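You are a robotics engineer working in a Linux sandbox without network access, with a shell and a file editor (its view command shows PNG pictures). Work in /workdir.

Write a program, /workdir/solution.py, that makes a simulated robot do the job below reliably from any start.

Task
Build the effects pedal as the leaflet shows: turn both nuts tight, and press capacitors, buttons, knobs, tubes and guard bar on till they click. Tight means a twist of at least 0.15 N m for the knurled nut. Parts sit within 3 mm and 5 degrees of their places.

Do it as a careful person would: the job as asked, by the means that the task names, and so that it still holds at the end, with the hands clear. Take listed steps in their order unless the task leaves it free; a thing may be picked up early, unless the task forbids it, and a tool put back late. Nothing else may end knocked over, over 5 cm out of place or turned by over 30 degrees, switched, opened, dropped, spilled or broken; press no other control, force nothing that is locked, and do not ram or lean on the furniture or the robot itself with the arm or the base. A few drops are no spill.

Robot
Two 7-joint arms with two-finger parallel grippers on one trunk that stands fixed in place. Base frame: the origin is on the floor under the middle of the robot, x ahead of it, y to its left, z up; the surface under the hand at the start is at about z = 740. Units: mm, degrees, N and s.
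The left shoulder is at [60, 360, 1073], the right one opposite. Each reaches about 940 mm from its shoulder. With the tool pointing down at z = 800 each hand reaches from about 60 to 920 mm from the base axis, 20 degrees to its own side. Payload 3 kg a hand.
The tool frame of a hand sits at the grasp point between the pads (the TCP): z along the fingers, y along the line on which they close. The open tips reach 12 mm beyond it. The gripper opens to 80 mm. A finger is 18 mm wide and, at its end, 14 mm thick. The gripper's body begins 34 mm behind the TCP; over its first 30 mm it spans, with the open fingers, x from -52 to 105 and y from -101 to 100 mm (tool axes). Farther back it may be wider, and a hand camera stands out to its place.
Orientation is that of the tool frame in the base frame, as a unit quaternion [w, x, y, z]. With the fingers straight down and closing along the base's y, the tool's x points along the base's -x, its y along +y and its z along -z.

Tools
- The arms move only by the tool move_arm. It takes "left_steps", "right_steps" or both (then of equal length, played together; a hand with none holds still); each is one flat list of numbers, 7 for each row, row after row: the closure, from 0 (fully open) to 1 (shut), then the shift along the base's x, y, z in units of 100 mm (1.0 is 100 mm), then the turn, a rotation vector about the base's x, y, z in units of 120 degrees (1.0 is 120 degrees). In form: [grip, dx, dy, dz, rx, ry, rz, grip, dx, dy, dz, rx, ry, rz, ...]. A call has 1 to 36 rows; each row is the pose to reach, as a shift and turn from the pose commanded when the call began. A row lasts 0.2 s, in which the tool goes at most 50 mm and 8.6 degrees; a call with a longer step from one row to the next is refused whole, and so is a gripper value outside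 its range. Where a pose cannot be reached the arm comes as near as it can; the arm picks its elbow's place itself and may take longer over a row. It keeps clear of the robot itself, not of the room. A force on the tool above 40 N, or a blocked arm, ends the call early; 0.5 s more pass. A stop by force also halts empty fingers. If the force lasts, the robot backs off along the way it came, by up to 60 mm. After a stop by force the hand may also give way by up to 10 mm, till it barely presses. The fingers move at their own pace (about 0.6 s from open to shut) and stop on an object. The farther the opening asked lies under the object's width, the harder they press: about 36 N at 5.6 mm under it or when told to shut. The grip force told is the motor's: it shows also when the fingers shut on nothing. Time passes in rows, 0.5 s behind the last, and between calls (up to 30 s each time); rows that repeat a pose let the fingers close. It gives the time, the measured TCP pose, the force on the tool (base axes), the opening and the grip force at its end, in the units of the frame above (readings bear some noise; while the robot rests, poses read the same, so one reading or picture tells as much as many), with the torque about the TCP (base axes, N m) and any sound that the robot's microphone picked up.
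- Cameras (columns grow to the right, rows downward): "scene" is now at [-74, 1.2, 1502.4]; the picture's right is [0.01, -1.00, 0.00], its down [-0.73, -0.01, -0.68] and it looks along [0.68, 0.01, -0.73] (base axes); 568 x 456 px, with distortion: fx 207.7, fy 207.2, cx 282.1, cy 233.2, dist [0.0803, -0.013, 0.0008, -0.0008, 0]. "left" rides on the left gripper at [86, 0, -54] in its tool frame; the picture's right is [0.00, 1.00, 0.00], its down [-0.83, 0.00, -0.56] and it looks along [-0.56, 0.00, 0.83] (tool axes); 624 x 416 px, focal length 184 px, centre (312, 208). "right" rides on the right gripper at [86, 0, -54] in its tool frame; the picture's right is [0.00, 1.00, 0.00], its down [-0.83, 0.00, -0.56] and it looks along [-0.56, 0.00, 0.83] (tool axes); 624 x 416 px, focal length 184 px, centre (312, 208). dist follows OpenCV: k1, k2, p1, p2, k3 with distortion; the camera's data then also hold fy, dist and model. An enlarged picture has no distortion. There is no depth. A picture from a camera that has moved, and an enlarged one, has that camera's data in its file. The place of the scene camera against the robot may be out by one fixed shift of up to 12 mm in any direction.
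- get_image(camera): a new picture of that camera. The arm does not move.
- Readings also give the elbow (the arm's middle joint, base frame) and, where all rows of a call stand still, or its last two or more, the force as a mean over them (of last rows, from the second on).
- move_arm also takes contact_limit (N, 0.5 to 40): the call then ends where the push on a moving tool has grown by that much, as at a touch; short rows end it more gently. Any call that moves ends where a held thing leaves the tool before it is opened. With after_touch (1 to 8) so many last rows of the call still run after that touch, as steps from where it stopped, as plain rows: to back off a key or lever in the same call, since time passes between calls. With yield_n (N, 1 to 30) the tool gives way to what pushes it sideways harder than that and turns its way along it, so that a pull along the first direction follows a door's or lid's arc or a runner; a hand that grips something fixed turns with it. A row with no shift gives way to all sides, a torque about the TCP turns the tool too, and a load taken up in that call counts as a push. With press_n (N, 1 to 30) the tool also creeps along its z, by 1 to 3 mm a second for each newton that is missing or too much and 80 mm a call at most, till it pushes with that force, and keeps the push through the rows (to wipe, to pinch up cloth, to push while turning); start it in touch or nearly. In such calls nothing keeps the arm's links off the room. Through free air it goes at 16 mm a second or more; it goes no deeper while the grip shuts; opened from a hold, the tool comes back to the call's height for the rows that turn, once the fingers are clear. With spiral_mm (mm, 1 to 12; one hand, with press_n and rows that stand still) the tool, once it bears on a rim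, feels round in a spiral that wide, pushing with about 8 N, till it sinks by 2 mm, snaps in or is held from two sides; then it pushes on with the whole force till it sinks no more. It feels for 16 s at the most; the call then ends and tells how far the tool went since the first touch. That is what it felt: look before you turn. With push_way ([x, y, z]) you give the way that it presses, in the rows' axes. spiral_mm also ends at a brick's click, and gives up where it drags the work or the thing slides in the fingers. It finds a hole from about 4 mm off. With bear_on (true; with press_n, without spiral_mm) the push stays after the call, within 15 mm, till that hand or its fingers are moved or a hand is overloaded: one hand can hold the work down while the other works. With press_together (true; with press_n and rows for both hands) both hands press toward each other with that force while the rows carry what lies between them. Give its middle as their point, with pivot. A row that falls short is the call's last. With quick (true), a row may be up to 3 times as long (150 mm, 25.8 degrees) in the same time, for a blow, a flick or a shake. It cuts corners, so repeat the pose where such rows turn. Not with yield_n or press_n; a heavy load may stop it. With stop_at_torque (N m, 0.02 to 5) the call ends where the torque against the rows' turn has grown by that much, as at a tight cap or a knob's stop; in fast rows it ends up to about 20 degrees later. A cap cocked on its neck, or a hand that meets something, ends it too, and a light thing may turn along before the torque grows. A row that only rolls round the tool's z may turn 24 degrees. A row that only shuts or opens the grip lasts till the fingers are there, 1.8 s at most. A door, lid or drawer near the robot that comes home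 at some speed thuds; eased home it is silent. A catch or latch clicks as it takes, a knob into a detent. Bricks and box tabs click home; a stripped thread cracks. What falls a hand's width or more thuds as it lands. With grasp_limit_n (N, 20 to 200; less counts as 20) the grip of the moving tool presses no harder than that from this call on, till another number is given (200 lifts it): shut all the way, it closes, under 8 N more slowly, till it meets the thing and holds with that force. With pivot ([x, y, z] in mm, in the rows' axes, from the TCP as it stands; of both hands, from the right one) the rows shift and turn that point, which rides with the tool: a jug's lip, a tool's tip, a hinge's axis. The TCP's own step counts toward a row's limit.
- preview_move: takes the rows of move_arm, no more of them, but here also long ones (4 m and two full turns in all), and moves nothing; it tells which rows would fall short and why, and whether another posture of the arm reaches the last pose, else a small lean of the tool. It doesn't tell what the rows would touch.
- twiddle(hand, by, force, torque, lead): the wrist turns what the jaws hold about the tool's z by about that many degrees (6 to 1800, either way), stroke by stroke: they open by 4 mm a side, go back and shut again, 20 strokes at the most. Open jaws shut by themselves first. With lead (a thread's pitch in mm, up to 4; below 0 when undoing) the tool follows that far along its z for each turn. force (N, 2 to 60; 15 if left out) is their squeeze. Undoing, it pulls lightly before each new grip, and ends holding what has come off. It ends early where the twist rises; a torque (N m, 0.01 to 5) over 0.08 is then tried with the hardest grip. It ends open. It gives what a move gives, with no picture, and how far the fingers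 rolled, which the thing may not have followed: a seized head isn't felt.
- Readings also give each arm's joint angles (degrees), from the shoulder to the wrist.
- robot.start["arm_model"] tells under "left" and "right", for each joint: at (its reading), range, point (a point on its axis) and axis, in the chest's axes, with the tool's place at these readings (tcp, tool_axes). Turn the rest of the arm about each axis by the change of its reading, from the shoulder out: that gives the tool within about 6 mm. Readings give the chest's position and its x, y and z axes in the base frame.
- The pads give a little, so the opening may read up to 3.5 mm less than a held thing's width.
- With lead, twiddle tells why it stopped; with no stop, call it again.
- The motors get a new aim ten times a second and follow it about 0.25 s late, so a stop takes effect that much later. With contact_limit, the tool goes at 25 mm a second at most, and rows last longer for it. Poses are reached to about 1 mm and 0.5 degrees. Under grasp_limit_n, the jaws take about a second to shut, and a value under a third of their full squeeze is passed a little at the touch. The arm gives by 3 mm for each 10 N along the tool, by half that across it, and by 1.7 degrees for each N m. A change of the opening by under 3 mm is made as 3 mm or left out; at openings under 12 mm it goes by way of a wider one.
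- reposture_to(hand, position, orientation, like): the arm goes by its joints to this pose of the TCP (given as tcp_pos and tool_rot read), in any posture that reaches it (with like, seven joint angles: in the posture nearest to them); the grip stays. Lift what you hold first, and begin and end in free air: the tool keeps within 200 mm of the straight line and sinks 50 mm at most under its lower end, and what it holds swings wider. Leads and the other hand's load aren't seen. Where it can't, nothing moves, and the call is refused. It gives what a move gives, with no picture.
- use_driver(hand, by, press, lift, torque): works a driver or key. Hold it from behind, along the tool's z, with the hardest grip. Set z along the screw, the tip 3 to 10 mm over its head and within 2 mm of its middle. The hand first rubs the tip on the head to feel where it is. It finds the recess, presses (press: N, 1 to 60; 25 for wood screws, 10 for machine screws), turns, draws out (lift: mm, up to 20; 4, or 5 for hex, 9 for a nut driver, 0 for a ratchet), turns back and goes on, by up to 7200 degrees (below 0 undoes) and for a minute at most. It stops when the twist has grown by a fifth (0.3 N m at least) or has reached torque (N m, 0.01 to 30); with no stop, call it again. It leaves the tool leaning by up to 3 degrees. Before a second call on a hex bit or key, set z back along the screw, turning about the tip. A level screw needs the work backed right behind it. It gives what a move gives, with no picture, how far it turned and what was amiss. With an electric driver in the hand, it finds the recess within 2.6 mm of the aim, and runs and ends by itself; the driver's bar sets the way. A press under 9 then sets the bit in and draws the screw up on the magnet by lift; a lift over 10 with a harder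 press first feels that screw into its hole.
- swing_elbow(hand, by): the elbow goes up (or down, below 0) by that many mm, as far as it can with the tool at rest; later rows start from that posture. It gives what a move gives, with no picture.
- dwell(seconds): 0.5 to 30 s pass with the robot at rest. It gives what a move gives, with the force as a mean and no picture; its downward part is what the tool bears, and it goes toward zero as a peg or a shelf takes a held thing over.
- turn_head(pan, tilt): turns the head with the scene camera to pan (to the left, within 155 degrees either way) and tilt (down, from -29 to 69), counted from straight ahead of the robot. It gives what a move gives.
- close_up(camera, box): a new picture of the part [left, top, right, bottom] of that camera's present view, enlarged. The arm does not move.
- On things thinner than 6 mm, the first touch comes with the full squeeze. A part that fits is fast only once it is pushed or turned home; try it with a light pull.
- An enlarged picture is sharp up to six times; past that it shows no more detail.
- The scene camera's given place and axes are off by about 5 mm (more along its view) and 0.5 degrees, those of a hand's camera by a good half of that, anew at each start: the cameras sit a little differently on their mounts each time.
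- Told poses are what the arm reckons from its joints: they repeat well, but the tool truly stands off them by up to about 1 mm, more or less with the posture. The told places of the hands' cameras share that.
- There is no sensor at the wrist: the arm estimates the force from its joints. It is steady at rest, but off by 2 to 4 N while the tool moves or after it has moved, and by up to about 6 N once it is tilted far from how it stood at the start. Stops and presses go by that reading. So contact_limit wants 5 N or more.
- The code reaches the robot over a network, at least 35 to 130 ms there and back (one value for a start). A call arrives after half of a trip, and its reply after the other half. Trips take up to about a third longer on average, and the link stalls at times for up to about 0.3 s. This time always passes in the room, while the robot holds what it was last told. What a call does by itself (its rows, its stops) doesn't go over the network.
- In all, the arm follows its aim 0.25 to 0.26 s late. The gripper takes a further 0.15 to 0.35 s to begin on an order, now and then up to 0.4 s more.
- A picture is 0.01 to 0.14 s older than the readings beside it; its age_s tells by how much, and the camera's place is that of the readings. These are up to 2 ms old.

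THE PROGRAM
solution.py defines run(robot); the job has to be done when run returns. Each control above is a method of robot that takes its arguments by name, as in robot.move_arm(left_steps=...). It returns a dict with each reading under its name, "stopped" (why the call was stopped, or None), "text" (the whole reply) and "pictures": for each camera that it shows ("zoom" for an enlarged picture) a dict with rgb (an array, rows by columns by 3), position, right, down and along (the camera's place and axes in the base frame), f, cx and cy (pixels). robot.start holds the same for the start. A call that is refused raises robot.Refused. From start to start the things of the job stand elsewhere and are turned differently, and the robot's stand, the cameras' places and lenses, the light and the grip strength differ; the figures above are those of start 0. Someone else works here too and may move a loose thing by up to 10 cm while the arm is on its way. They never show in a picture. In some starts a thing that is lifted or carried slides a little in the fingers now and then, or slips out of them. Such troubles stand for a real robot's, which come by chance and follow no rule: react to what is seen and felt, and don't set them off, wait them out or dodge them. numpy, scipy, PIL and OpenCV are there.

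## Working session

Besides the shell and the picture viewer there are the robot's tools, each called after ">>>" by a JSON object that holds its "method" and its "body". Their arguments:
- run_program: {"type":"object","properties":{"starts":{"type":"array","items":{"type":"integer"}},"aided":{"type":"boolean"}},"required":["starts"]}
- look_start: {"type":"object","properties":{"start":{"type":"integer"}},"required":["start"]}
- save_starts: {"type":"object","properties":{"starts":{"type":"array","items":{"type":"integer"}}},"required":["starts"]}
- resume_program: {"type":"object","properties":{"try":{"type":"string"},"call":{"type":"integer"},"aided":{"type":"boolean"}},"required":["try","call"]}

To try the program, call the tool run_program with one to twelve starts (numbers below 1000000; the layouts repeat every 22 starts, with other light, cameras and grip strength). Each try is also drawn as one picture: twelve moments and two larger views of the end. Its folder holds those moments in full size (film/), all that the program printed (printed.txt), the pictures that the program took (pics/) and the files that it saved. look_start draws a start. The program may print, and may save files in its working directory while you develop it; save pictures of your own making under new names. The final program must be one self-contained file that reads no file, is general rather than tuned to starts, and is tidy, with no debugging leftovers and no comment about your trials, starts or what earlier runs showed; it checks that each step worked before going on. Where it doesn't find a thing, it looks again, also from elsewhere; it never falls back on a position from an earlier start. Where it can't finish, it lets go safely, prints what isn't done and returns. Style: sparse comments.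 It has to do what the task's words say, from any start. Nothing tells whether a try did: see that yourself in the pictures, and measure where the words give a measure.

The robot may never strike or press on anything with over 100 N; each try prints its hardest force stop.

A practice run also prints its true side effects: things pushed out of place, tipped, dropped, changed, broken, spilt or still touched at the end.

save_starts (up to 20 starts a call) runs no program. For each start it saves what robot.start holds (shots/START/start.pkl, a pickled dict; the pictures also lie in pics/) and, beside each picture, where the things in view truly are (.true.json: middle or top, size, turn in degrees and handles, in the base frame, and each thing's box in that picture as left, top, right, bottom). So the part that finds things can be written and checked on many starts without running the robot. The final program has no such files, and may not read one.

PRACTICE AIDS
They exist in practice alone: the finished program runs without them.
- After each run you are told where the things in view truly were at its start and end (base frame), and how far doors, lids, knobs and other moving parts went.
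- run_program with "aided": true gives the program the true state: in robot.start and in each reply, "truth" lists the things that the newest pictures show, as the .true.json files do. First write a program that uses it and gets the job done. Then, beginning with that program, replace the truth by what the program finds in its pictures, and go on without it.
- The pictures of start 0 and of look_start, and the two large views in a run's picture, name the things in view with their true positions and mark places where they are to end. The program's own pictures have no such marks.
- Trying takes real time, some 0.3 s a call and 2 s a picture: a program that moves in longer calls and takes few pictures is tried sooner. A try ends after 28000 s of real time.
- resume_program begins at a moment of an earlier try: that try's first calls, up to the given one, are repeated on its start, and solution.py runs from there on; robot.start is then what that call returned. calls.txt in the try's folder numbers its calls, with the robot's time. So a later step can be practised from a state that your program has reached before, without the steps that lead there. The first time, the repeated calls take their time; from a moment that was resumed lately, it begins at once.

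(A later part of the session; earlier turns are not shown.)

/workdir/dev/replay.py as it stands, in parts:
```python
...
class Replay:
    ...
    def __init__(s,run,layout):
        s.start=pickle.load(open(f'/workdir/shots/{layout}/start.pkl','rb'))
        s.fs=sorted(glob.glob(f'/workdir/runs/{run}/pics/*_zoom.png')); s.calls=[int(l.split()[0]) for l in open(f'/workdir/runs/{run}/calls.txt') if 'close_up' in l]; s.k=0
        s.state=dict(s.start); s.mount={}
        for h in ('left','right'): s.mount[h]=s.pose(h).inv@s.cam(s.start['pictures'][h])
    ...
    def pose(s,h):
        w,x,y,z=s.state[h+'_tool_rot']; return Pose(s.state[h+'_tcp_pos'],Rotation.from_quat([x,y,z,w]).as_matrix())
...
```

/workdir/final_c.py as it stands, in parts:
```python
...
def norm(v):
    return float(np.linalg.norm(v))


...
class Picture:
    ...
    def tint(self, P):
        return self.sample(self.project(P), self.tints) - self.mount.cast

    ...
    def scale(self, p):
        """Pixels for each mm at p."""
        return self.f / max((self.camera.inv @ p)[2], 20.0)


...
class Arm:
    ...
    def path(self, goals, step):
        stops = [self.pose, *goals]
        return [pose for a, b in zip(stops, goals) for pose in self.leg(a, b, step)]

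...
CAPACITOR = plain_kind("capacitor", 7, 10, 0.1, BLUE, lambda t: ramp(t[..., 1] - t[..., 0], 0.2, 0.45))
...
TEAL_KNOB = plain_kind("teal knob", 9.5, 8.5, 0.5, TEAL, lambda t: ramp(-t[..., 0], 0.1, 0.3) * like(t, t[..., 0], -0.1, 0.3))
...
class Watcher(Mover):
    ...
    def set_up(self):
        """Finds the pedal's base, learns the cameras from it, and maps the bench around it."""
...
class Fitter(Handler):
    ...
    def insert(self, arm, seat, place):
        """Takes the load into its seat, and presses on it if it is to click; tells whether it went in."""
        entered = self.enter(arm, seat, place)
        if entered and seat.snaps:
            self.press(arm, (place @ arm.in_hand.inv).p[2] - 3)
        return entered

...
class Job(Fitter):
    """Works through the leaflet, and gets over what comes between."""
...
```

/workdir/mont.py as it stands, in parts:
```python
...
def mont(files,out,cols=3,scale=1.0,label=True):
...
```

View /tmp/m.png

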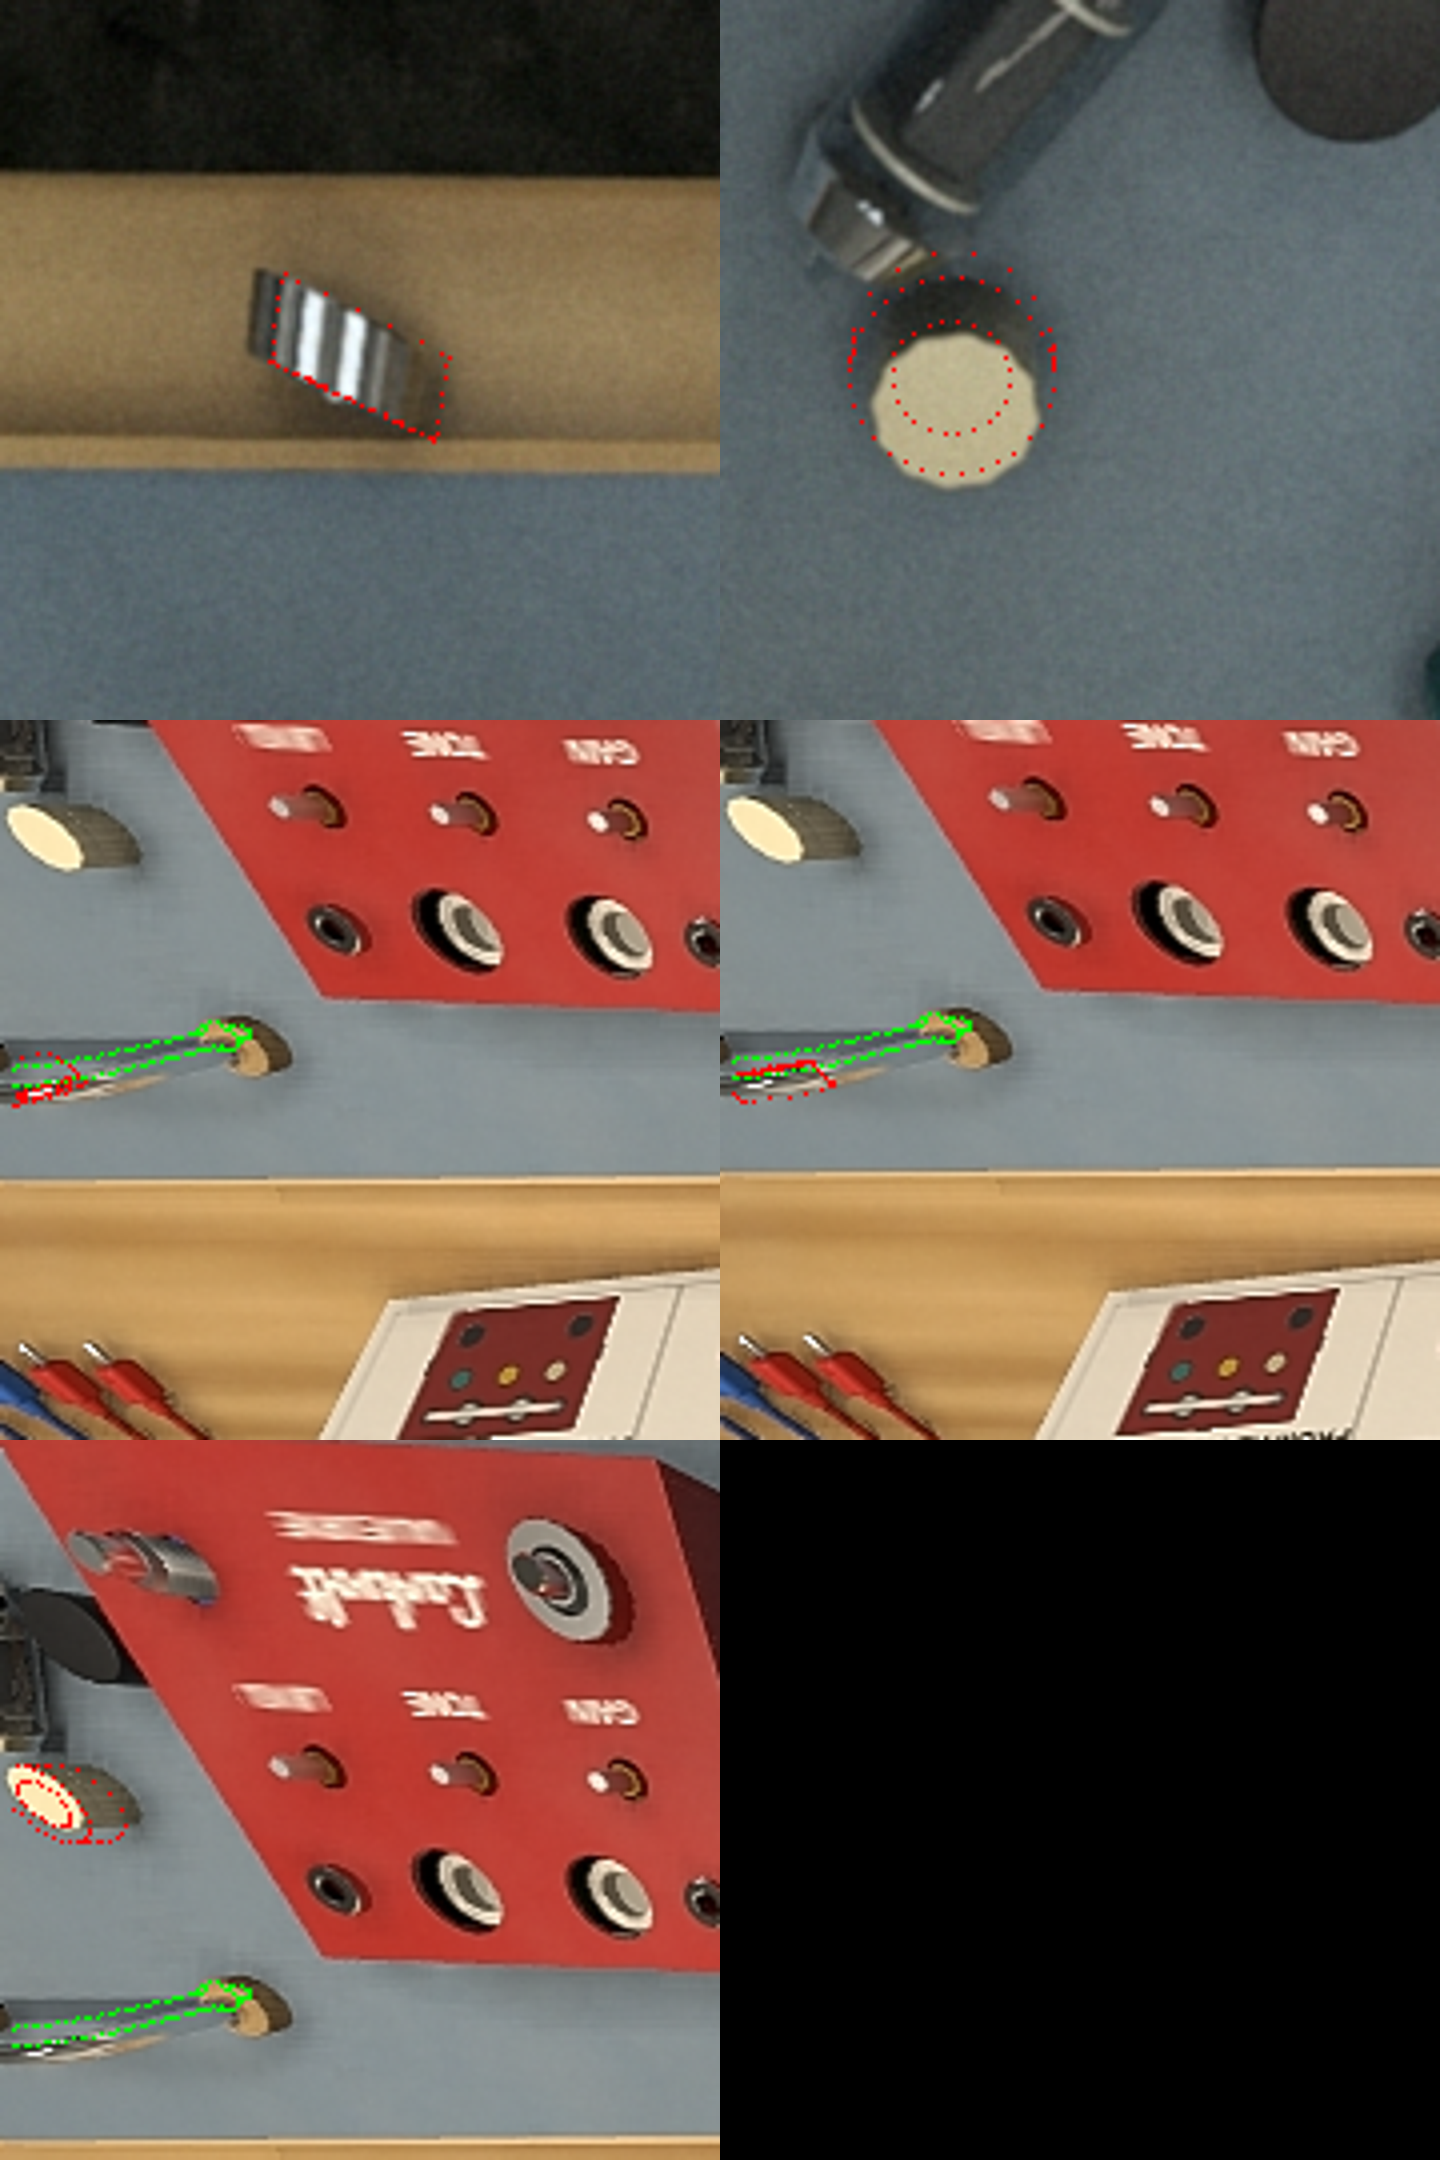

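```bash
cd /workdir/dev && cat > r3.py <<'E'
from replay import *
import sys
run=sys.argv[1]; n=int(run.split('start')[1])
lib.log=lambda *a:None
r=Replay(run,n%22); job=Job(r)
old=lib.locate; sc={}
def loc(kind,point,pictures,bench,radius):
    th=old(kind,point,pictures,bench,radius); th.sc=pictures[0].scale(th.pose.p); return th
lib.locate=loc
job.set_up()
print(run,' '.join(f'{t.kind.name[:3]}:{t.score:.2f}/{t.sc:.2f}' for t in job.bench.things if t.kind.round))
E
ls ../runs | grep -E '^03[35]' | xargs -P 8 -n 1 sh -c 'OMP_NUM_THREADS=1 python r3.py $0 2>&1 | tail -1'; nproc
```

```text
033_start117 tub:1.19/1.84 tub:1.10/2.18 but:1.00/1.62 but:1.00/1.55 cap:0.96/1.41 cap:0.90/1.92 yel:0.88/1.74 tea:0.84/1.54 nut:0.97/1.34 nut:0.95/1.66 cre:0.72/1.74
033_start116 tub:1.08/1.87 but:1.00/1.93 cap:0.98/1.70 tea:0.98/1.49 tub:0.97/1.65 cap:0.92/1.30 yel:0.89/1.75 but:0.82/1.86 nut:0.95/1.30 nut:0.93/2.14 cre:0.83/1.59
033_start114 tub:1.22/1.70 tub:1.17/1.50 but:1.00/1.43 but:1.00/2.13 tea:0.98/1.38 cap:0.92/1.64 cap:0.82/1.70 yel:0.81/1.40 nut:0.96/2.20 nut:0.91/1.86 cre:0.90/1.67
033_start112 tub:1.24/1.60 tub:1.12/1.96 yel:1.00/1.65 but:0.99/1.62 cap:0.99/2.10 tea:0.93/2.08 but:0.91/1.71 cap:0.78/1.88 nut:0.98/1.29 nut:0.98/1.30 cre:0.91/1.89
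033_start115 tub:1.07/1.51 tub:1.04/2.32 tea:1.00/1.92 but:0.99/1.88 but:0.99/1.68 cap:0.99/1.51 cap:0.87/1.59 yel:0.84/2.06 nut:0.96/1.47 nut:0.95/2.28 cre:0.91/1.40
033_start113 tub:1.15/1.72 tub:1.10/1.86 but:1.00/2.28 yel:1.00/1.68 but:1.00/1.58 cap:0.99/1.66 cap:0.99/1.41 nut:0.93/1.51 nut:0.90/1.97 cre:0.78/1.76 tea:0.96/0.58
033_start118 tub:1.13/1.51 tub:1.11/2.13 but:1.00/1.49 but:1.00/1.88 cap:0.97/1.43 tea:0.76/1.67 yel:0.75/2.21 cap:0.71/1.70 nut:0.96/1.44 nut:0.94/1.63 cre:0.75/1.84
033_start119 tub:1.10/1.97 but:1.00/1.49 cap:0.99/1.67 but:0.98/1.66 cap:0.96/1.91 yel:0.87/1.70 tea:0.86/2.07 nut:0.98/1.37 nut:0.93/1.67 cre:0.91/1.47 tub:1.17/1.24
033_start120 tub:1.11/1.67 tub:1.05/1.45 but:1.00/1.53 but:1.00/1.51 cap:0.97/1.44 tea:0.94/1.74 yel:0.87/2.07 cap:0.69/1.85 nut:0.98/2.30 nut:0.95/1.69 cre:0.74/1.93
033_start122 tub:1.09/1.64 tub:1.08/2.05 but:1.00/1.99 but:1.00/2.06 tea:1.00/1.37 yel:1.00/1.60 cap:0.85/1.41 cap:0.73/1.89 nut:1.00/1.55 nut:0.95/2.20 cre:0.87/1.40
035_start101 tub:1.13/1.94 tub:1.11/2.15 but:1.00/1.69 but:1.00/2.22 cap:0.99/2.22 tea:0.98/1.49 cap:0.84/1.62 yel:0.79/1.31 nut:0.92/1.86 cre:0.86/1.72 nut:0.70/1.88
035_start115 tub:1.09/2.31 tub:1.06/1.52 cap:1.00/1.51 but:1.00/1.87 but:0.99/1.68 tea:0.98/1.92 cap:0.83/1.59 yel:0.81/2.07 nut:0.96/2.28 nut:0.95/1.47 cre:0.88/1.40
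033_start121 tub:1.09/2.11 tub:1.05/1.45 but:1.00/1.94 but:1.00/1.61 tea:0.86/1.43 cap:0.84/1.70 cap:0.84/1.50 yel:0.77/2.07 nut:0.98/1.64 nut:0.96/1.51 cre:0.87/1.92
033_start123 tub:1.14/1.91 tub:1.09/2.12 but:1.00/1.68 but:1.00/2.21 tea:1.00/1.45 cap:1.00/2.22 cap:0.86/1.63 yel:0.81/1.32 nut:0.93/1.84 cre:0.76/1.72 nut:0.85/1.65
035_start124 tub:1.13/2.29 tub:1.06/1.49 but:1.00/1.67 but:1.00/1.94 tea:1.00/1.88 cap:0.96/1.33 yel:0.86/1.72 cap:0.84/2.13 nut:0.99/1.57 nut:0.90/1.94 cre:0.84/0.58
035_start125 tub:1.24/1.70 tub:1.08/1.57 but:1.00/1.45 but:1.00/1.41 tea:0.95/1.71 cap:0.87/1.70 yel:0.81/1.43 nut:0.97/1.59 nut:0.97/1.35 cre:0.83/1.53 cap:0.86/1.55
035_start127 tub:1.13/1.49 tub:1.08/2.20 but:1.00/2.28 but:1.00/1.94 cap:0.98/1.67 cap:0.97/1.45 tea:0.92/1.68 yel:0.79/1.59 nut:0.94/1.88 cre:0.89/2.11 nut:0.59/1.66
035_start129 tub:1.20/1.56 tub:1.19/1.31 but:1.00/1.87 but:1.00/1.71 cap:0.99/1.50 yel:0.88/1.42 cap:0.81/1.88 nut:0.98/1.29 nut:0.95/1.92 cre:0.76/1.85 tea:0.99/0.59
035_start128 tub:1.17/1.60 tub:1.13/1.53 but:1.00/1.37 but:1.00/2.10 cap:1.00/1.74 cap:0.98/1.55 tea:0.89/1.97 yel:0.81/2.11 nut:0.95/1.67 nut:0.94/2.15 cre:0.85/2.20
035_start130 tub:1.16/1.66 tub:1.16/1.29 but:1.00/1.39 but:0.99/1.56 cap:0.95/2.11 tea:0.85/1.45 yel:0.84/1.55 nut:1.00/1.63 nut:0.91/1.86 cre:0.59/1.87 cap:0.99/0.57
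035_start131 tub:1.13/2.32 tub:1.05/1.37 but:1.00/1.28 but:1.00/1.36 yel:0.97/1.43 cap:0.81/1.89 tea:0.78/2.05 cap:0.78/1.95 nut:0.98/1.64 nut:0.95/1.67 cre:0.75/2.16
035_start133 tub:1.14/1.86 tub:1.10/1.43 but:1.00/1.89 cap:1.00/1.65 but:0.99/1.73 cap:0.98/1.63 yel:0.78/2.13 tea:0.76/2.16 nut:1.00/1.50 nut:0.96/1.47 cre:0.90/1.94
035_start126 tub:1.13/1.71 tub:1.06/1.49 but:1.00/1.46 but:1.00/1.89 cap:0.99/1.91 cap:0.91/1.26 yel:0.77/2.08 cre:0.98/1.66 nut:0.98/1.49 nut:0.92/1.69 tea:0.41/0.51
035_start132 tub:1.12/1.64 tub:1.10/2.08 but:1.00/1.94 but:1.00/2.16 tea:0.96/1.73 cap:0.91/1.87 cap:0.60/2.00 cre:1.00/1.66 nut:0.97/1.64 nut:0.94/1.48 yel:0.97/0.56
2
```

```bash
cd /workdir/runs/035_start126 && ls && cat printed.txt && sed -n 20,140p calls.txt | cut -c1-120 | awk '{printf "%s | ", $0} NR%4==0{print ""}'
```

```text
calls.txt
film
film.png
pics
printed.txt
solution.py
Setback: the capacitor seems to have moved.
Setback: the capacitor seems to have moved.
Setback: the fingers shut at 18 mm on the capacitor.
Setback: the capacitor seems to have moved.
Setback: the capacitor seems to have moved.
Setback: the fingers shut at 18 mm on the capacitor.
Setback: the capacitor seems to have moved.
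Setback: the capacitor seems to have moved.
Setback: the capacitor is not where it was seen.
The pedal is built.
20 34.0 s move_arm | 21 37.0 s move_arm | 22 37.1 s close_up | 23 37.2 s close_up | 
24 37.3 s close_up | 25 37.4 s close_up | 26 37.5 s close_up | 27 52.6 s move_arm | 
28 55.5 s move_arm | 29 55.5 s close_up | 30 55.6 s close_up | 31 55.7 s close_up | 
32 55.8 s close_up | 33 59.1 s move_arm | 34 62.1 s move_arm | 35 62.2 s close_up | 
36 62.3 s close_up | 37 62.4 s close_up | 38 62.5 s close_up | 39 66.4 s move_arm | 
40 69.6 s move_arm | 41 69.7 s close_up | 42 69.8 s close_up | 43 69.9 s close_up | 
44 70.0 s close_up | 45 73.5 s move_arm | 46 77.1 s move_arm | 47 77.2 s close_up | 
48 77.3 s close_up | 49 77.4 s close_up | 50 77.5 s close_up | 51 80.2 s move_arm | 
52 80.3 s close_up | 53 84.5 s move_arm | 54 87.8 s move_arm | 55 87.9 s close_up | 
56 91.7 s move_arm | 57 95.3 s move_arm | 58 95.4 s close_up | 59 99.6 s move_arm | 
60 99.7 s close_up | 61 105.1 s move_arm | 62 106.7 s move_arm | 63 109.1 s move_arm | 
64 109.2 s close_up | 65 109.3 s close_up | 66 109.4 s close_up | 67 109.5 s close_up | 
68 112.3 s move_arm | 69 114.9 s move_arm | 70 115.0 s close_up | 71 115.0 s close_up | 
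72 115.1 s close_up | 73 115.2 s close_up | 74 125.6 s move_arm | 75 125.7 s close_up | 
76 130.2 s move_arm | 77 134.1 s move_arm | 78 134.2 s close_up | 79 135.3 s move_arm | 
80 136.3 s move_arm | 81 137.3 s move_arm | 82 138.3 s move_arm | 83 140.3 s move_arm | 
84 141.9 s move_arm | 85 143.3 s move_arm | 86 144.9 s move_arm | 87 148.3 s move_arm | 
88 148.4 s close_up | 89 149.6 s move_arm | 90 150.6 s move_arm | 91 151.6 s move_arm | 
92 153.4 s move_arm | 93 154.8 s move_arm | 94 156.6 s move_arm | 95 160.9 s move_arm | 
96 161.0 s close_up | 97 163.4 s move_arm | 98 163.5 s close_up | 99 164.6 s move_arm | 
100 165.6 s move_arm | 101 166.6 s move_arm | 102 167.6 s move_arm | 103 171.0 s move_arm | 
104 172.6 s move_arm | 105 174.0 s move_arm | 106 175.6 s move_arm | 107 179.2 s move_arm | 
108 179.3 s close_up | 109 179.5 s close_up | 110 181.1 s move_arm | 111 181.2 s close_up | 
112 181.3 s close_up | 113 182.5 s move_arm | 114 183.5 s move_arm | 115 184.5 s move_arm | 
116 186.3 s move_arm | 117 188.3 s move_arm | 118 190.5 s move_arm | 119 190.6 s close_up | 
120 193.7 s move_arm | 121 193.8 s close_up | 122 196.6 s move_arm | 123 196.7 s close_up | 
124 197.8 s move_arm | 125 198.9 s move_arm | 126 199.9 s move_arm | 127 200.9 s move_arm | 
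128 202.5 s move_arm | 129 204.1 s move_arm | 130 205.5 s move_arm | 131 207.1 s move_arm | 
132 209.5 s move_arm | 133 209.6 s close_up | 134 209.9 s close_up | 135 211.7 s move_arm | 
136 211.8 s close_up | 137 211.9 s close_up | 138 213.3 s move_arm | 139 214.3 s move_arm | 
140 215.3 s move_arm | 
```

```bash
cd /workdir/runs/035_start126 && grep close_up calls.txt | awk '$1>140 && $1<420 {printf "%s(%s) ", $1,$2}'; echo; ls pics | head -5; ls pics | wc -l; cat ../../mont.py
```

```text
144(220.8) 146(224.0) 149(235.3) 159(249.9) 167(261.4) 169(263.6) 179(279.2) 182(285.7) 193(304.5) 194(304.8) 196(306.7) 197(306.8) 204(315.4) 207(323.6) 209(328.2) 211(332.2) 213(334.4) 215(336.4) 217(341.0) 227(355.4) 230(362.5) 231(362.6) 232(362.7) 233(362.8) 236(369.0) 237(369.1) 238(369.2) 239(369.3) 241(387.9) 243(392.8) 245(397.0) 247(402.3) 249(405.3) 251(410.8) 261(425.4) 264(432.5) 265(432.6) 266(432.7) 267(432.8) 270(438.9) 271(439.0) 272(439.1) 273(439.2) 275(456.0) 277(460.6) 279(464.4) 281(466.6) 283(468.6) 285(471.3) 290(482.2) 291(482.3) 292(482.4) 293(482.5) 296(488.7) 297(488.8) 298(488.9) 299(489.0) 301(506.9) 303(511.8) 313(525.5) 321(538.7) 323(541.0) 333(555.4) 336(562.1) 347(580.7) 348(581.0) 350(582.3) 351(582.4) 363(596.4) 365(604.5) 367(608.3) 378(628.5) 379(628.8) 381(630.8) 388(643.3) 392(653.5) 394(656.6) 404(669.9) 405(670.2) 407(671.9) 408(672.0) 
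000_left.json
000_left.png
000_right.json
000_right.png
000_scene.json
430
import sys,cv2,numpy as np
def mont(files,out,cols=3,scale=1.0,label=True):
    ims=[cv2.imread(f) if isinstance(f,str) else f for f in files]
    ims=[cv2.resize(i,None,fx=scale,fy=scale,interpolation=cv2.INTER_AREA if scale<1 else cv2.INTER_CUBIC) for i in ims]
    h=max(i.shape[0] for i in ims);w=max(i.shape[1] for i in ims)
    rows=(len(ims)+cols-1)//cols
    M=np.zeros((rows*h,cols*w,3),np.uint8)
    for k,i in enumerate(ims):
        if i.ndim==2: i=cv2.cvtColor(i,cv2.COLOR_GRAY2BGR)
        if label and isinstance(files[k],str): cv2.putText(i,files[k].split('/')[-1][:-4],(3,14),0,0.5,(0,255,255),1)
        M[k//cols*h:k//cols*h+i.shape[0],k%cols*w:k%cols*w+i.shape[1]]=i
    cv2.imwrite(out,M)
if __name__=='__main__':
    mont(sys.argv[4:],sys.argv[1],int(sys.argv[2]),float(sys.argv[3]))
```

View /workdir/runs/035_start126/film.png

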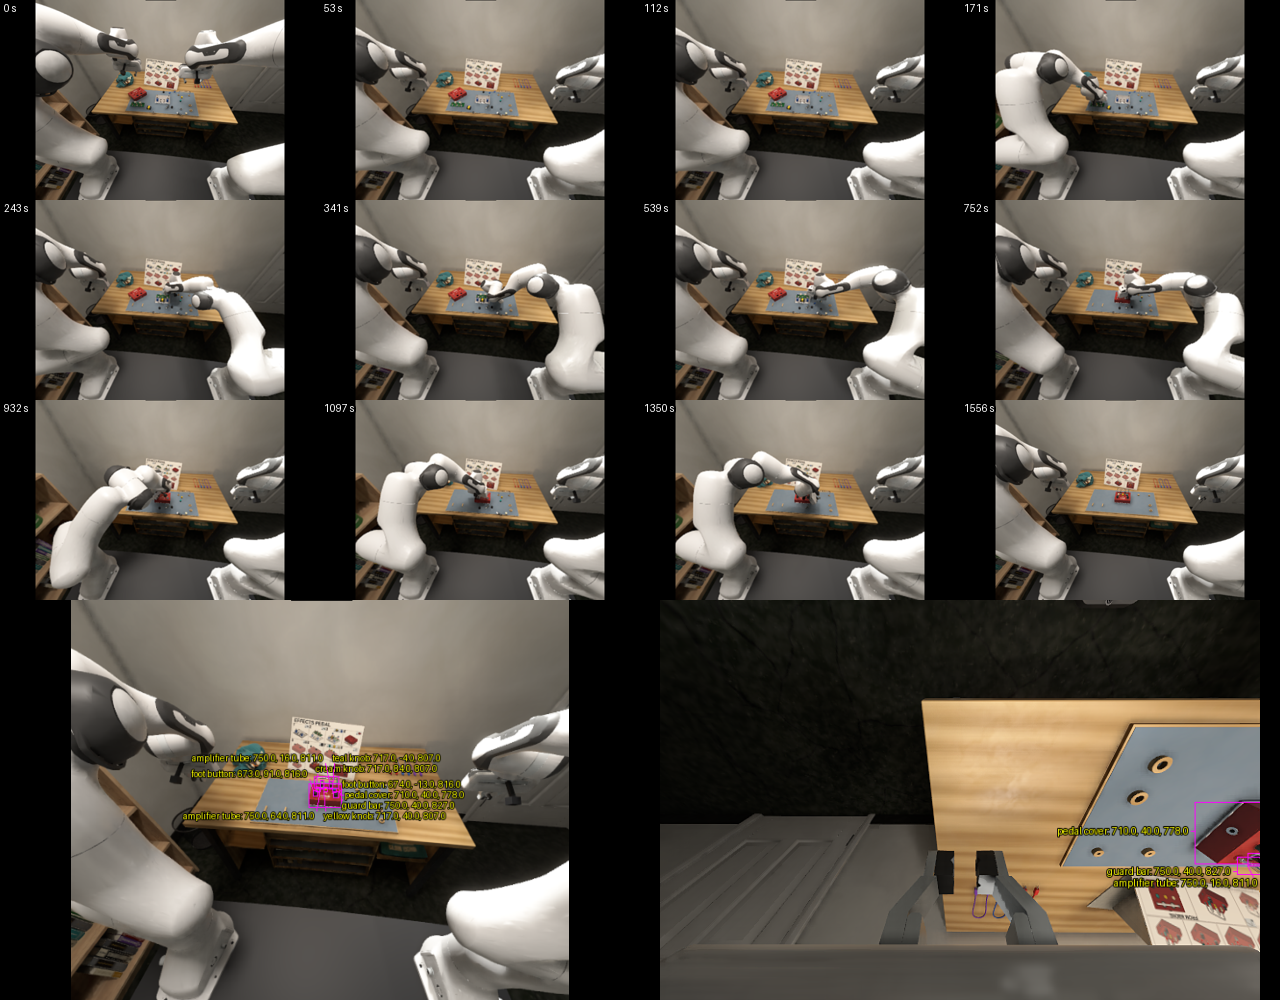

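```bash
cd /workdir && cat > /tmp/bycall.py <<'E'
import sys,glob
sys.path.insert(0,'/workdir')
from mont import mont
import cv2
run=sys.argv[1]; cols=int(sys.argv[2]); sc=float(sys.argv[3])
fs=sorted(glob.glob(f'/workdir/runs/{run}/pics/*_zoom.png')); calls=[int(l.split()[0]) for l in open(f'/workdir/runs/{run}/calls.txt') if 'close_up' in l]
ims=[]
for c in sys.argv[4:]:
    im=cv2.imread(fs[calls.index(int(c))]); k=400/max(im.shape[:2]); im=cv2.resize(im,None,fx=k,fy=k,interpolation=cv2.INTER_AREA); cv2.putText(im,c,(3,18),0,0.7,(0,255,255),2); ims.append(im)
mont(ims,'/tmp/m.png',cols,sc)
E
python /tmp/bycall.py 035_start126 4 1 207 209 211 213 215 217 227 241 243 245 247 249 251 275 277 279 281 283 285 301 303 313
```

```text
(no output)
```

View /tmp/m.png

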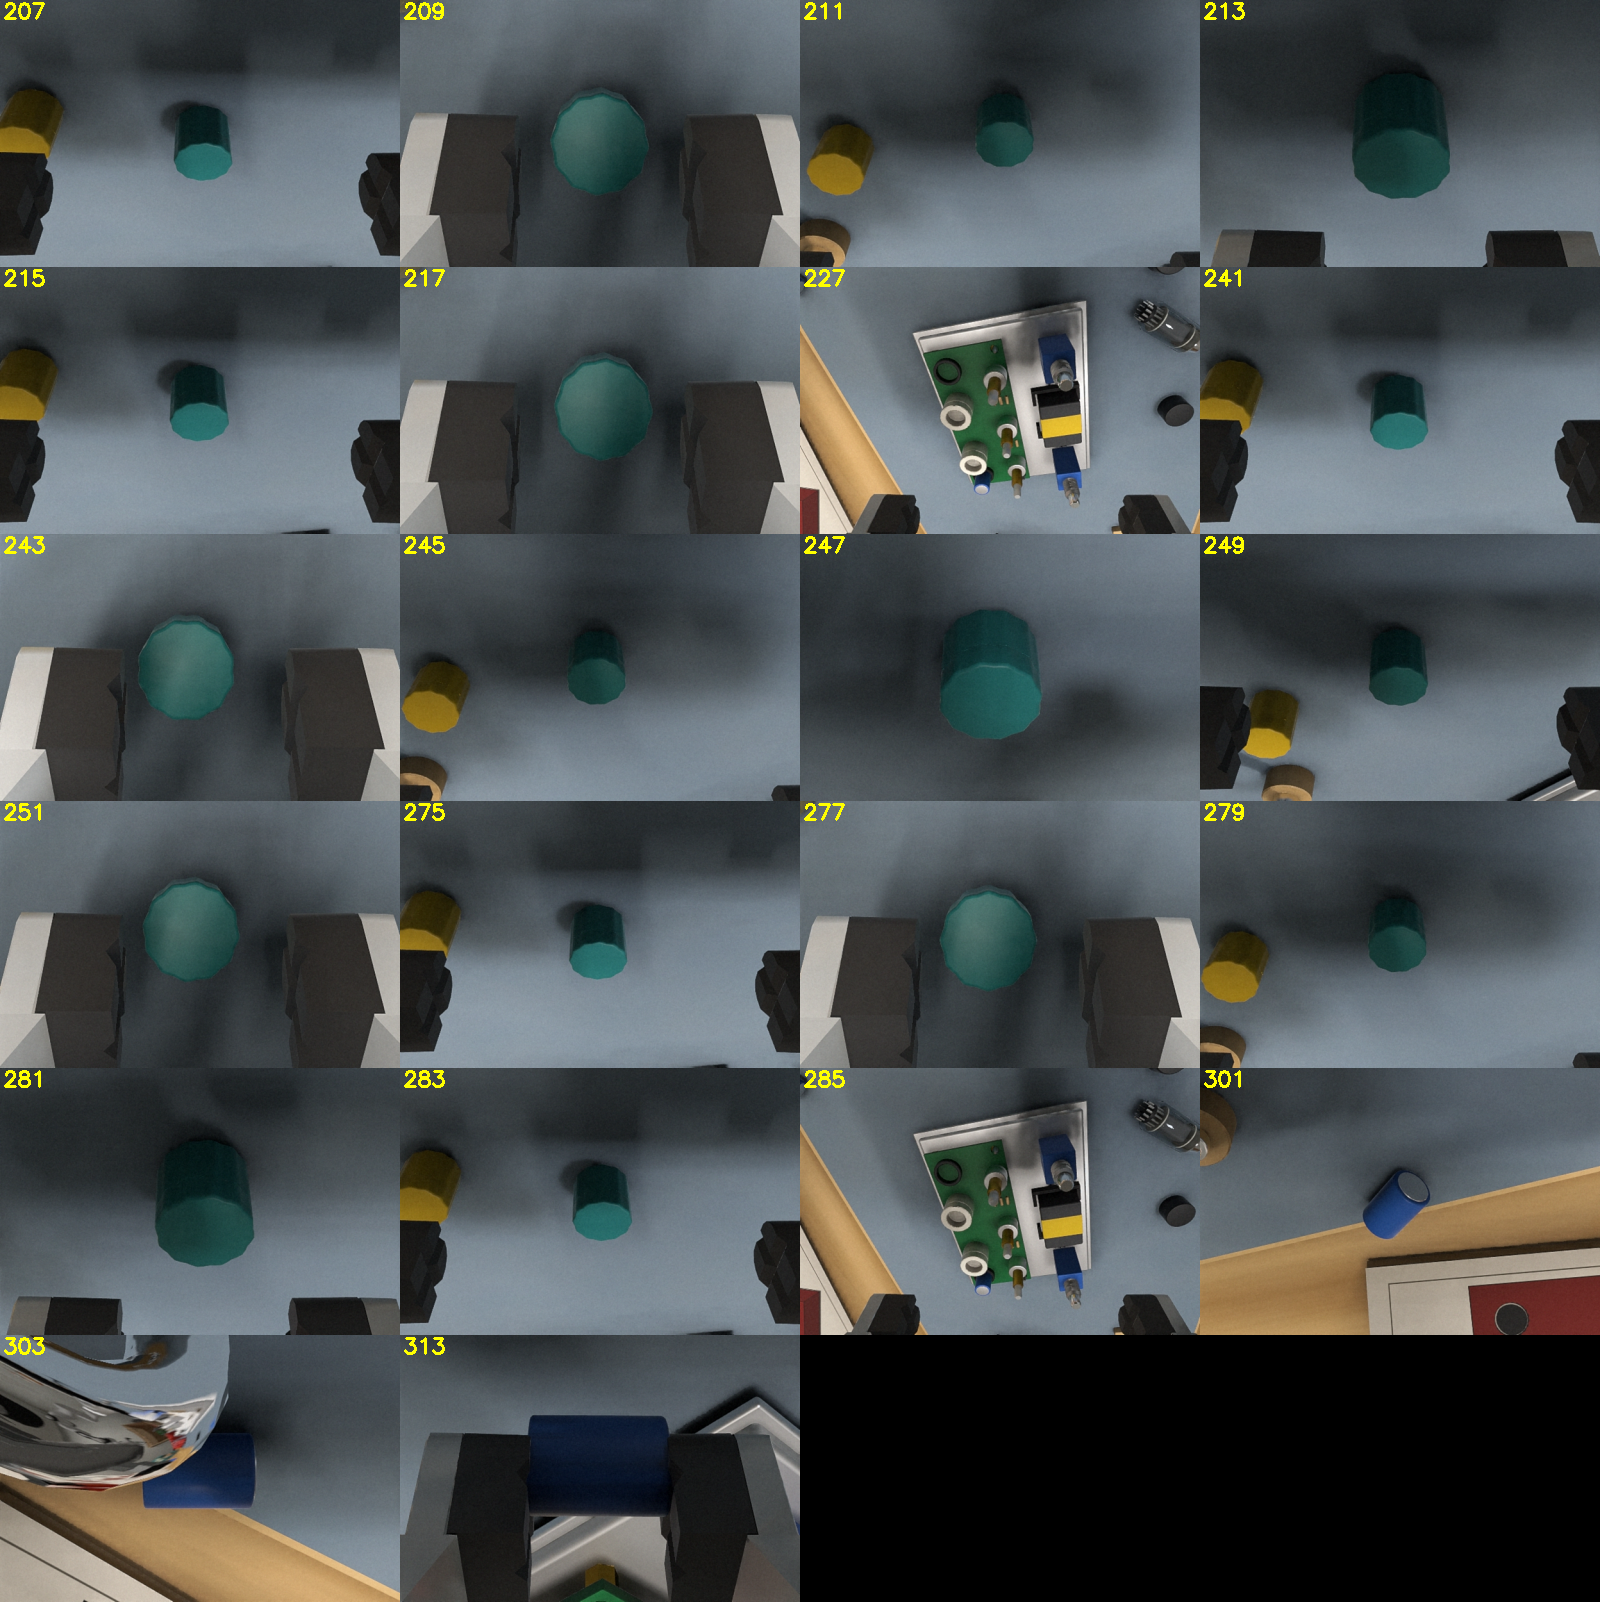

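```bash
cd /workdir/dev && cat > r4.py <<'E'
from replay import *
import sys
lib.log=lambda *a:None
for run in sys.argv[1:]:
    n=int(run.split('start')[1])
    r=Replay(run,n%22); job=Job(r)
    old=lib.__dict__.setdefault('_loc',lib.locate); allc=[]
    def loc(kind,point,pictures,bench,radius):
        th=old(kind,point,pictures,bench,radius); th.pic=pictures[0]; allc.append(th); return th
    lib.locate=loc
    job.set_up()
    out=[]
    for t in job.bench.things:
        if t.kind in (CAPACITOR,TEAL_KNOB):
            T=t.pic.tint(t.pose@t.kind.spots)
            out.append(dict(kind=t.kind.name,score=t.score,p=t.pose.p,T=T,sc=t.pic.scale(t.pose.p),rivals=[(c.kind.name,round(c.score,2)) for c in allc if c is not t and c.kind is not t.kind and norm(c.pose.p-t.pose.p)<8]))
            print(run,t.kind.name[:4],round(t.score,2),t.pose.p.round(),np.median(T,0).round(2),out[-1]['rivals'],flush=True)
    pickle.dump(out,open(f'/tmp/tint_{run}.pkl','wb'))
E
time (ls ../runs | grep -E '^03[235]' | xargs -P 2 -n 6 sh -c 'OMP_NUM_THREADS=1 python r4.py "$@" 2>&1' _ )
```

```text
032_start100 teal 1.0 [683. 122. 758.] [-0.78 -0.07 -0.55] [('capacitor', np.float64(0.53)), ('capacitor', np.float64(0.54)), ('capacitor', np.float64(0.62)), ('capacitor', np.float64(0.65))]
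032_start100 capa 0.95 [ 660. -115.  756.] [-0.5   0.52 -0.23] []
032_start100 capa 0.77 [ 867. -258.  756.] [-0.37  0.46 -0.26] []
032_start108 capa 0.9 [689. -30. 756.] [-0.45  0.49 -0.25] []
032_start108 teal 0.83 [558.  36. 758.] [-0.71 -0.09 -0.36] [('capacitor', np.float64(0.67)), ('capacitor', np.float64(0.63)), ('capacitor', np.float64(0.67)), ('capacitor', np.float64(0.65)), ('capacitor', np.float64(0.61)), ('capacitor', np.float64(0.57)), ('capacitor', np.float64(0.57))]
032_start108 capa 0.99 [ 781. -137.  756.] [-0.32  0.42 -0.38] []
032_start101 teal 1.0 [ 645. -130.  758.] [-0.83 -0.07 -0.65] [('capacitor', np.float64(0.59)), ('capacitor', np.float64(0.6)), ('capacitor', np.float64(0.51))]
032_start101 capa 0.99 [753. 107. 756.] [-0.51  0.51 -0.26] []
032_start101 capa 0.85 [588. -96. 756.] [-0.51  0.53 -0.18] []
032_start109 capa 0.88 [ 767. -343.  756.] [-0.47  0.48 -0.31] []
032_start109 capa 0.8 [ 750. -197.  756.] [-0.48  0.49 -0.28] []
032_start109 teal 0.76 [ 710. -163.  758.] [-0.74 -0.08 -0.4 ] [('capacitor', np.float64(0.59)), ('capacitor', np.float64(0.57)), ('capacitor', np.float64(0.4)), ('capacitor', np.float64(0.59)), ('capacitor', np.float64(0.59))]
  (diverged at call 9 [714.75 -35.41 916.71] [740.44 -51.02 917.27] )
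Traceback (most recent call last):
  File "/workdir/dev/r4.py", line 11, in <module>
    job.set_up()
    ~~~~~~~~~~^^
  File "/workdir/src/65_watch.py", line 177, in set_up
    poses = [self.level_camera(arm) for arm in self.arms]
             ~~~~~~~~~~~~~~~~~^^^^^
  File "/workdir/src/65_watch.py", line 151, in level_camera
    raise Lost("the base is not where it seemed to be")
lib.Lost: the base is not where it seemed to be
032_start110 teal 0.95 [ 826. -318.  748.] [-0.69 -0.13 -0.34] [('capacitor', np.float64(0.56))]
032_start110 capa 0.95 [773. -10. 756.] [-0.46  0.5  -0.31] []
032_start110 capa 0.71 [724.  54. 756.] [-0.41  0.48 -0.19] []
033_start112 capa 0.99 [ 642. -298.  756.] [-0.47  0.5  -0.25] []
033_start112 teal 0.93 [ 658. -176.  758.] [-0.81 -0.1  -0.29] [('capacitor', np.float64(0.68)), ('capacitor', np.float64(0.68))]
033_start112 capa 0.78 [731.  76. 756.] [-0.41  0.49 -0.26] []
032_start111 capa 1.0 [ 416. -182.  747.] [-0.52  0.53 -0.22] []
032_start111 capa 0.99 [440. 296. 756.] [-0.54  0.52 -0.14] []
032_start111 teal 0.74 [628. -62. 757.] [-0.75 -0.09 -0.24] [('capacitor', np.float64(0.61)), ('capacitor', np.float64(0.61))]
033_start113 capa 0.99 [427. -67. 756.] [-0.47  0.5  -0.18] []
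033_start113 capa 0.99 [514.   3. 756.] [-0.45  0.51 -0.26] []
033_start113 teal 0.96 [ 729. -242.  757.] [-0.75 -0.09 -0.8 ] [('capacitor', np.float64(0.3))]
032_start97 capa 0.99 [275.  27. 757.] [-0.49  0.52 -0.24] []
032_start97 capa 0.93 [562.  69. 757.] [-0.44  0.5  -0.31] []
032_start97 teal 0.84 [ 505. -135.  758.] [-0.79 -0.1  -0.23] [('capacitor', np.float64(0.67)), ('capacitor', np.float64(0.66))]
033_start114 teal 0.98 [ 529. -173.  758.] [-0.79 -0.08 -0.56] [('capacitor', np.float64(0.57)), ('capacitor', np.float64(0.59)), ('capacitor', np.float64(0.54)), ('capacitor', np.float64(0.52))]
033_start114 capa 0.92 [ 436. -182.  756.] [-0.52  0.52 -0.27] []
033_start114 capa 0.82 [ 420. -326.  759.] [-0.51  0.53 -0.21] []
033_start115 teal 1.0 [815.  51. 758.] [-0.83 -0.08 -0.57] [('capacitor', np.float64(0.65)), ('capacitor', np.float64(0.65)), ('capacitor', np.float64(0.6)), ('capacitor', np.float64(0.6)), ('capacitor', np.float64(0.6))]
033_start115 capa 0.99 [578. 135. 757.] [-0.5   0.51 -0.18] []
033_start115 capa 0.87 [549.  28. 757.] [-0.43  0.5  -0.3 ] []
032_start99 capa 0.9 [ 580. -150.  757.] [-0.52  0.53 -0.2 ] []
032_start99 teal 0.9 [609.  -6. 758.] [-0.72 -0.07 -0.45] [('capacitor', np.float64(0.59)), ('capacitor', np.float64(0.59)), ('capacitor', np.float64(0.65)), ('capacitor', np.float64(0.65))]
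032_start99 capa 0.85 [ 502. -317.  747.] [-0.46  0.52 -0.18] []
033_start116 capa 0.98 [454. 138. 747.] [-0.44  0.5  -0.2 ] []
033_start116 teal 0.98 [540.  39. 758.] [-0.69 -0.07 -0.33] [('capacitor', np.float64(0.53)), ('capacitor', np.float64(0.52)), ('capacitor', np.float64(0.67)), ('capacitor', np.float64(0.67)), ('capacitor', np.float64(0.67))]
033_start116 capa 0.92 [625. 115. 756.] [-0.4   0.47 -0.11] []
033_start118 capa 0.97 [516. 100. 756.] [-0.47  0.5  -0.18] []
033_start118 teal 0.76 [429.  64. 759.] [-0.65 -0.1  -0.1 ] [('capacitor', np.float64(0.58)), ('capacitor', np.float64(0.63)), ('capacitor', np.float64(0.66)), ('capacitor', np.float64(0.65))]
033_start118 capa 0.71 [ 405. -279.  750.] [ 0.04  0.17 -0.25] []
033_start117 capa 0.96 [567.  76. 756.] [-0.49  0.5  -0.29] []
033_start117 capa 0.9 [762. -78. 756.] [-0.46  0.49 -0.32] []
033_start117 teal 0.84 [518.  -9. 757.] [-0.61 -0.09 -0.08] [('capacitor', np.float64(0.62)), ('capacitor', np.float64(0.62)), ('capacitor', np.float64(0.61))]
033_start119 capa 0.99 [274.  28. 757.] [-0.51  0.53 -0.24] []
033_start119 capa 0.96 [563.  68. 757.] [-0.47  0.51 -0.31] []
033_start119 teal 0.86 [ 505. -136.  759.] [-0.84 -0.1  -0.21] [('capacitor', np.float64(0.65)), ('capacitor', np.float64(0.65))]
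035_start101 capa 0.99 [753. 108. 756.] [-0.52  0.51 -0.28] []
035_start101 teal 0.98 [ 645. -130.  758.] [-0.84 -0.07 -0.64] [('capacitor', np.float64(0.58)), ('capacitor', np.float64(0.6)), ('capacitor', np.float64(0.49))]
035_start101 capa 0.84 [588. -96. 756.] [-0.52  0.53 -0.19] []
033_start120 capa 0.97 [658.  88. 756.] [-0.47  0.5  -0.27] []
033_start120 teal 0.94 [ 545. -112.  749.] [-0.83 -0.09 -0.09] [('capacitor', np.float64(0.51)), ('capacitor', np.float64(0.49))]
033_start120 capa 0.69 [891. -92. 756.] [-0.31  0.41 -0.16] []
035_start115 capa 1.0 [578. 135. 757.] [-0.52  0.52 -0.19] []
035_start115 teal 0.98 [816.  55. 758.] [-0.83 -0.09 -0.66] [('capacitor', np.float64(0.65)), ('capacitor', np.float64(0.66)), ('capacitor', np.float64(0.6)), ('capacitor', np.float64(0.6)), ('capacitor', np.float64(0.6))]
035_start115 capa 0.83 [549.  28. 757.] [-0.47  0.52 -0.29] []
033_start121 teal 0.86 [608.  -4. 758.] [-0.7  -0.09 -0.36] [('capacitor', np.float64(0.54)), ('capacitor', np.float64(0.56)), ('capacitor', np.float64(0.59)), ('capacitor', np.float64(0.64))]
033_start121 capa 0.84 [ 503. -317.  747.] [-0.49  0.52 -0.15] []
033_start121 capa 0.84 [ 580. -150.  756.] [-0.5   0.51 -0.16] []
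035_start124 teal 1.0 [732. 130. 757.] [-0.78 -0.1  -0.66] [('capacitor', np.float64(0.64)), ('capacitor', np.float64(0.64))]
035_start124 capa 0.96 [557. 129. 756.] [-0.45  0.5  -0.18] []
035_start124 capa 0.84 [ 637. -188.  759.] [-0.5   0.51 -0.24] []
033_start122 teal 1.0 [685. 121. 757.] [-0.81 -0.07 -0.54] [('capacitor', np.float64(0.54)), ('capacitor', np.float64(0.53)), ('capacitor', np.float64(0.58)), ('capacitor', np.float64(0.6))]
033_start122 capa 0.85 [ 662. -117.  757.] [-0.48  0.5  -0.29] []
033_start122 capa 0.73 [ 868. -261.  756.] [-0.38  0.46 -0.29] []
035_start125 teal 0.95 [514. -78. 758.] [-0.71 -0.1  -0.39] [('capacitor', np.float64(0.68)), ('capacitor', np.float64(0.67)), ('capacitor', np.float64(0.41))]
035_start125 capa 0.87 [ 502. -267.  747.] [-0.47  0.53 -0.19] []
035_start125 capa 0.86 [ 824. -261.  759.] [-0.51  0.5  -0.31] []
033_start123 teal 1.0 [ 644. -128.  758.] [-0.82 -0.07 -0.73] [('capacitor', np.float64(0.61)), ('capacitor', np.float64(0.61)), ('capacitor', np.float64(0.51))]
033_start123 capa 1.0 [752. 109. 756.] [-0.51  0.52 -0.24] []
033_start123 capa 0.86 [587. -96. 756.] [-0.51  0.52 -0.21] []
035_start126 capa 0.99 [812. -32. 756.] [-0.49  0.51 -0.3 ] []
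035_start126 capa 0.91 [ 692. -150.  756.] [-0.82 -0.08 -0.5 ] [('teal knob', np.float64(0.83)), ('teal knob', np.float64(0.83)), ('teal knob', np.float64(0.76)), ('teal knob', np.float64(0.76)), ('teal knob', np.float64(0.93)), ('teal knob', np.float64(0.99)), ('teal knob', np.float64(0.47)), ('teal knob', np.float64(0.94)), ('teal knob', np.float64(0.94))]
035_start126 teal 0.41 [929. 475. 750.] [-0.38 -0.09 -0.81] []
035_start128 capa 1.0 [ 542. -178.  747.] [-0.46  0.52 -0.13] []
035_start128 capa 0.98 [ 615. -164.  756.] [-0.52  0.52 -0.24] []
035_start128 teal 0.89 [ 838. -147.  758.] [-0.74 -0.09 -0.38] [('capacitor', np.float64(0.59)), ('capacitor', np.float64(0.59))]
035_start127 capa 0.98 [524. 158. 756.] [-0.52  0.52 -0.27] []
035_start127 capa 0.97 [ 596. -191.  756.] [-0.49  0.53 -0.27] []
035_start127 teal 0.92 [ 521. -162.  757.] [-0.54 -0.1  -0.02] [('capacitor', np.float64(0.51))]
035_start129 capa 0.99 [584. 209. 756.] [-0.49  0.52 -0.2 ] []
035_start129 capa 0.81 [832. 156. 756.] [-0.41  0.49 -0.24] []
035_start129 teal 0.99 [ 831. -158.  758.] [-0.78 -0.09 -0.97] [('capacitor', np.float64(0.25))]
035_start130 capa 0.95 [689. -28. 757.] [-0.5   0.51 -0.25] []
035_start130 teal 0.85 [559.  35. 758.] [-0.73 -0.08 -0.37] [('capacitor', np.float64(0.68)), ('capacitor', np.float64(0.68)), ('capacitor', np.float64(0.67)), ('capacitor', np.float64(0.64)), ('capacitor', np.float64(0.58)), ('capacitor', np.float64(0.58)), ('capacitor', np.float64(0.58))]
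035_start130 capa 0.99 [ 780. -139.  757.] [-0.35  0.44 -0.36] []
035_start131 capa 0.81 [ 764. -343.  756.] [-0.48  0.49 -0.3 ] []
035_start131 teal 0.78 [ 709. -163.  758.] [-0.74 -0.09 -0.39] [('capacitor', np.float64(0.61)), ('capacitor', np.float64(0.61)), ('capacitor', np.float64(0.43)), ('capacitor', np.float64(0.59)), ('capacitor', np.float64(0.58))]
035_start131 capa 0.78 [ 747. -197.  759.] [-0.47  0.51 -0.28] []
035_start132 teal 0.96 [ 828. -318.  748.] [-0.69 -0.15 -0.38] [('capacitor', np.float64(0.58))]
035_start132 capa 0.91 [773.  -9. 757.] [-0.45  0.5  -0.31] []
035_start132 capa 0.6 [724.  54. 756.] [-0.42  0.48 -0.21] []
035_start133 capa 1.0 [ 416. -182.  747.] [-0.52  0.53 -0.26] []
035_start133 capa 0.98 [439. 295. 756.] [-0.49  0.5  -0.16] []
035_start133 teal 0.76 [628. -62. 758.] [-0.76 -0.08 -0.21] [('capacitor', np.float64(0.61)), ('capacitor', np.float64(0.56)), ('capacitor', np.float64(0.61))]
real	4m51.809s
user	8m30.865s
sys	0m1.586s
```

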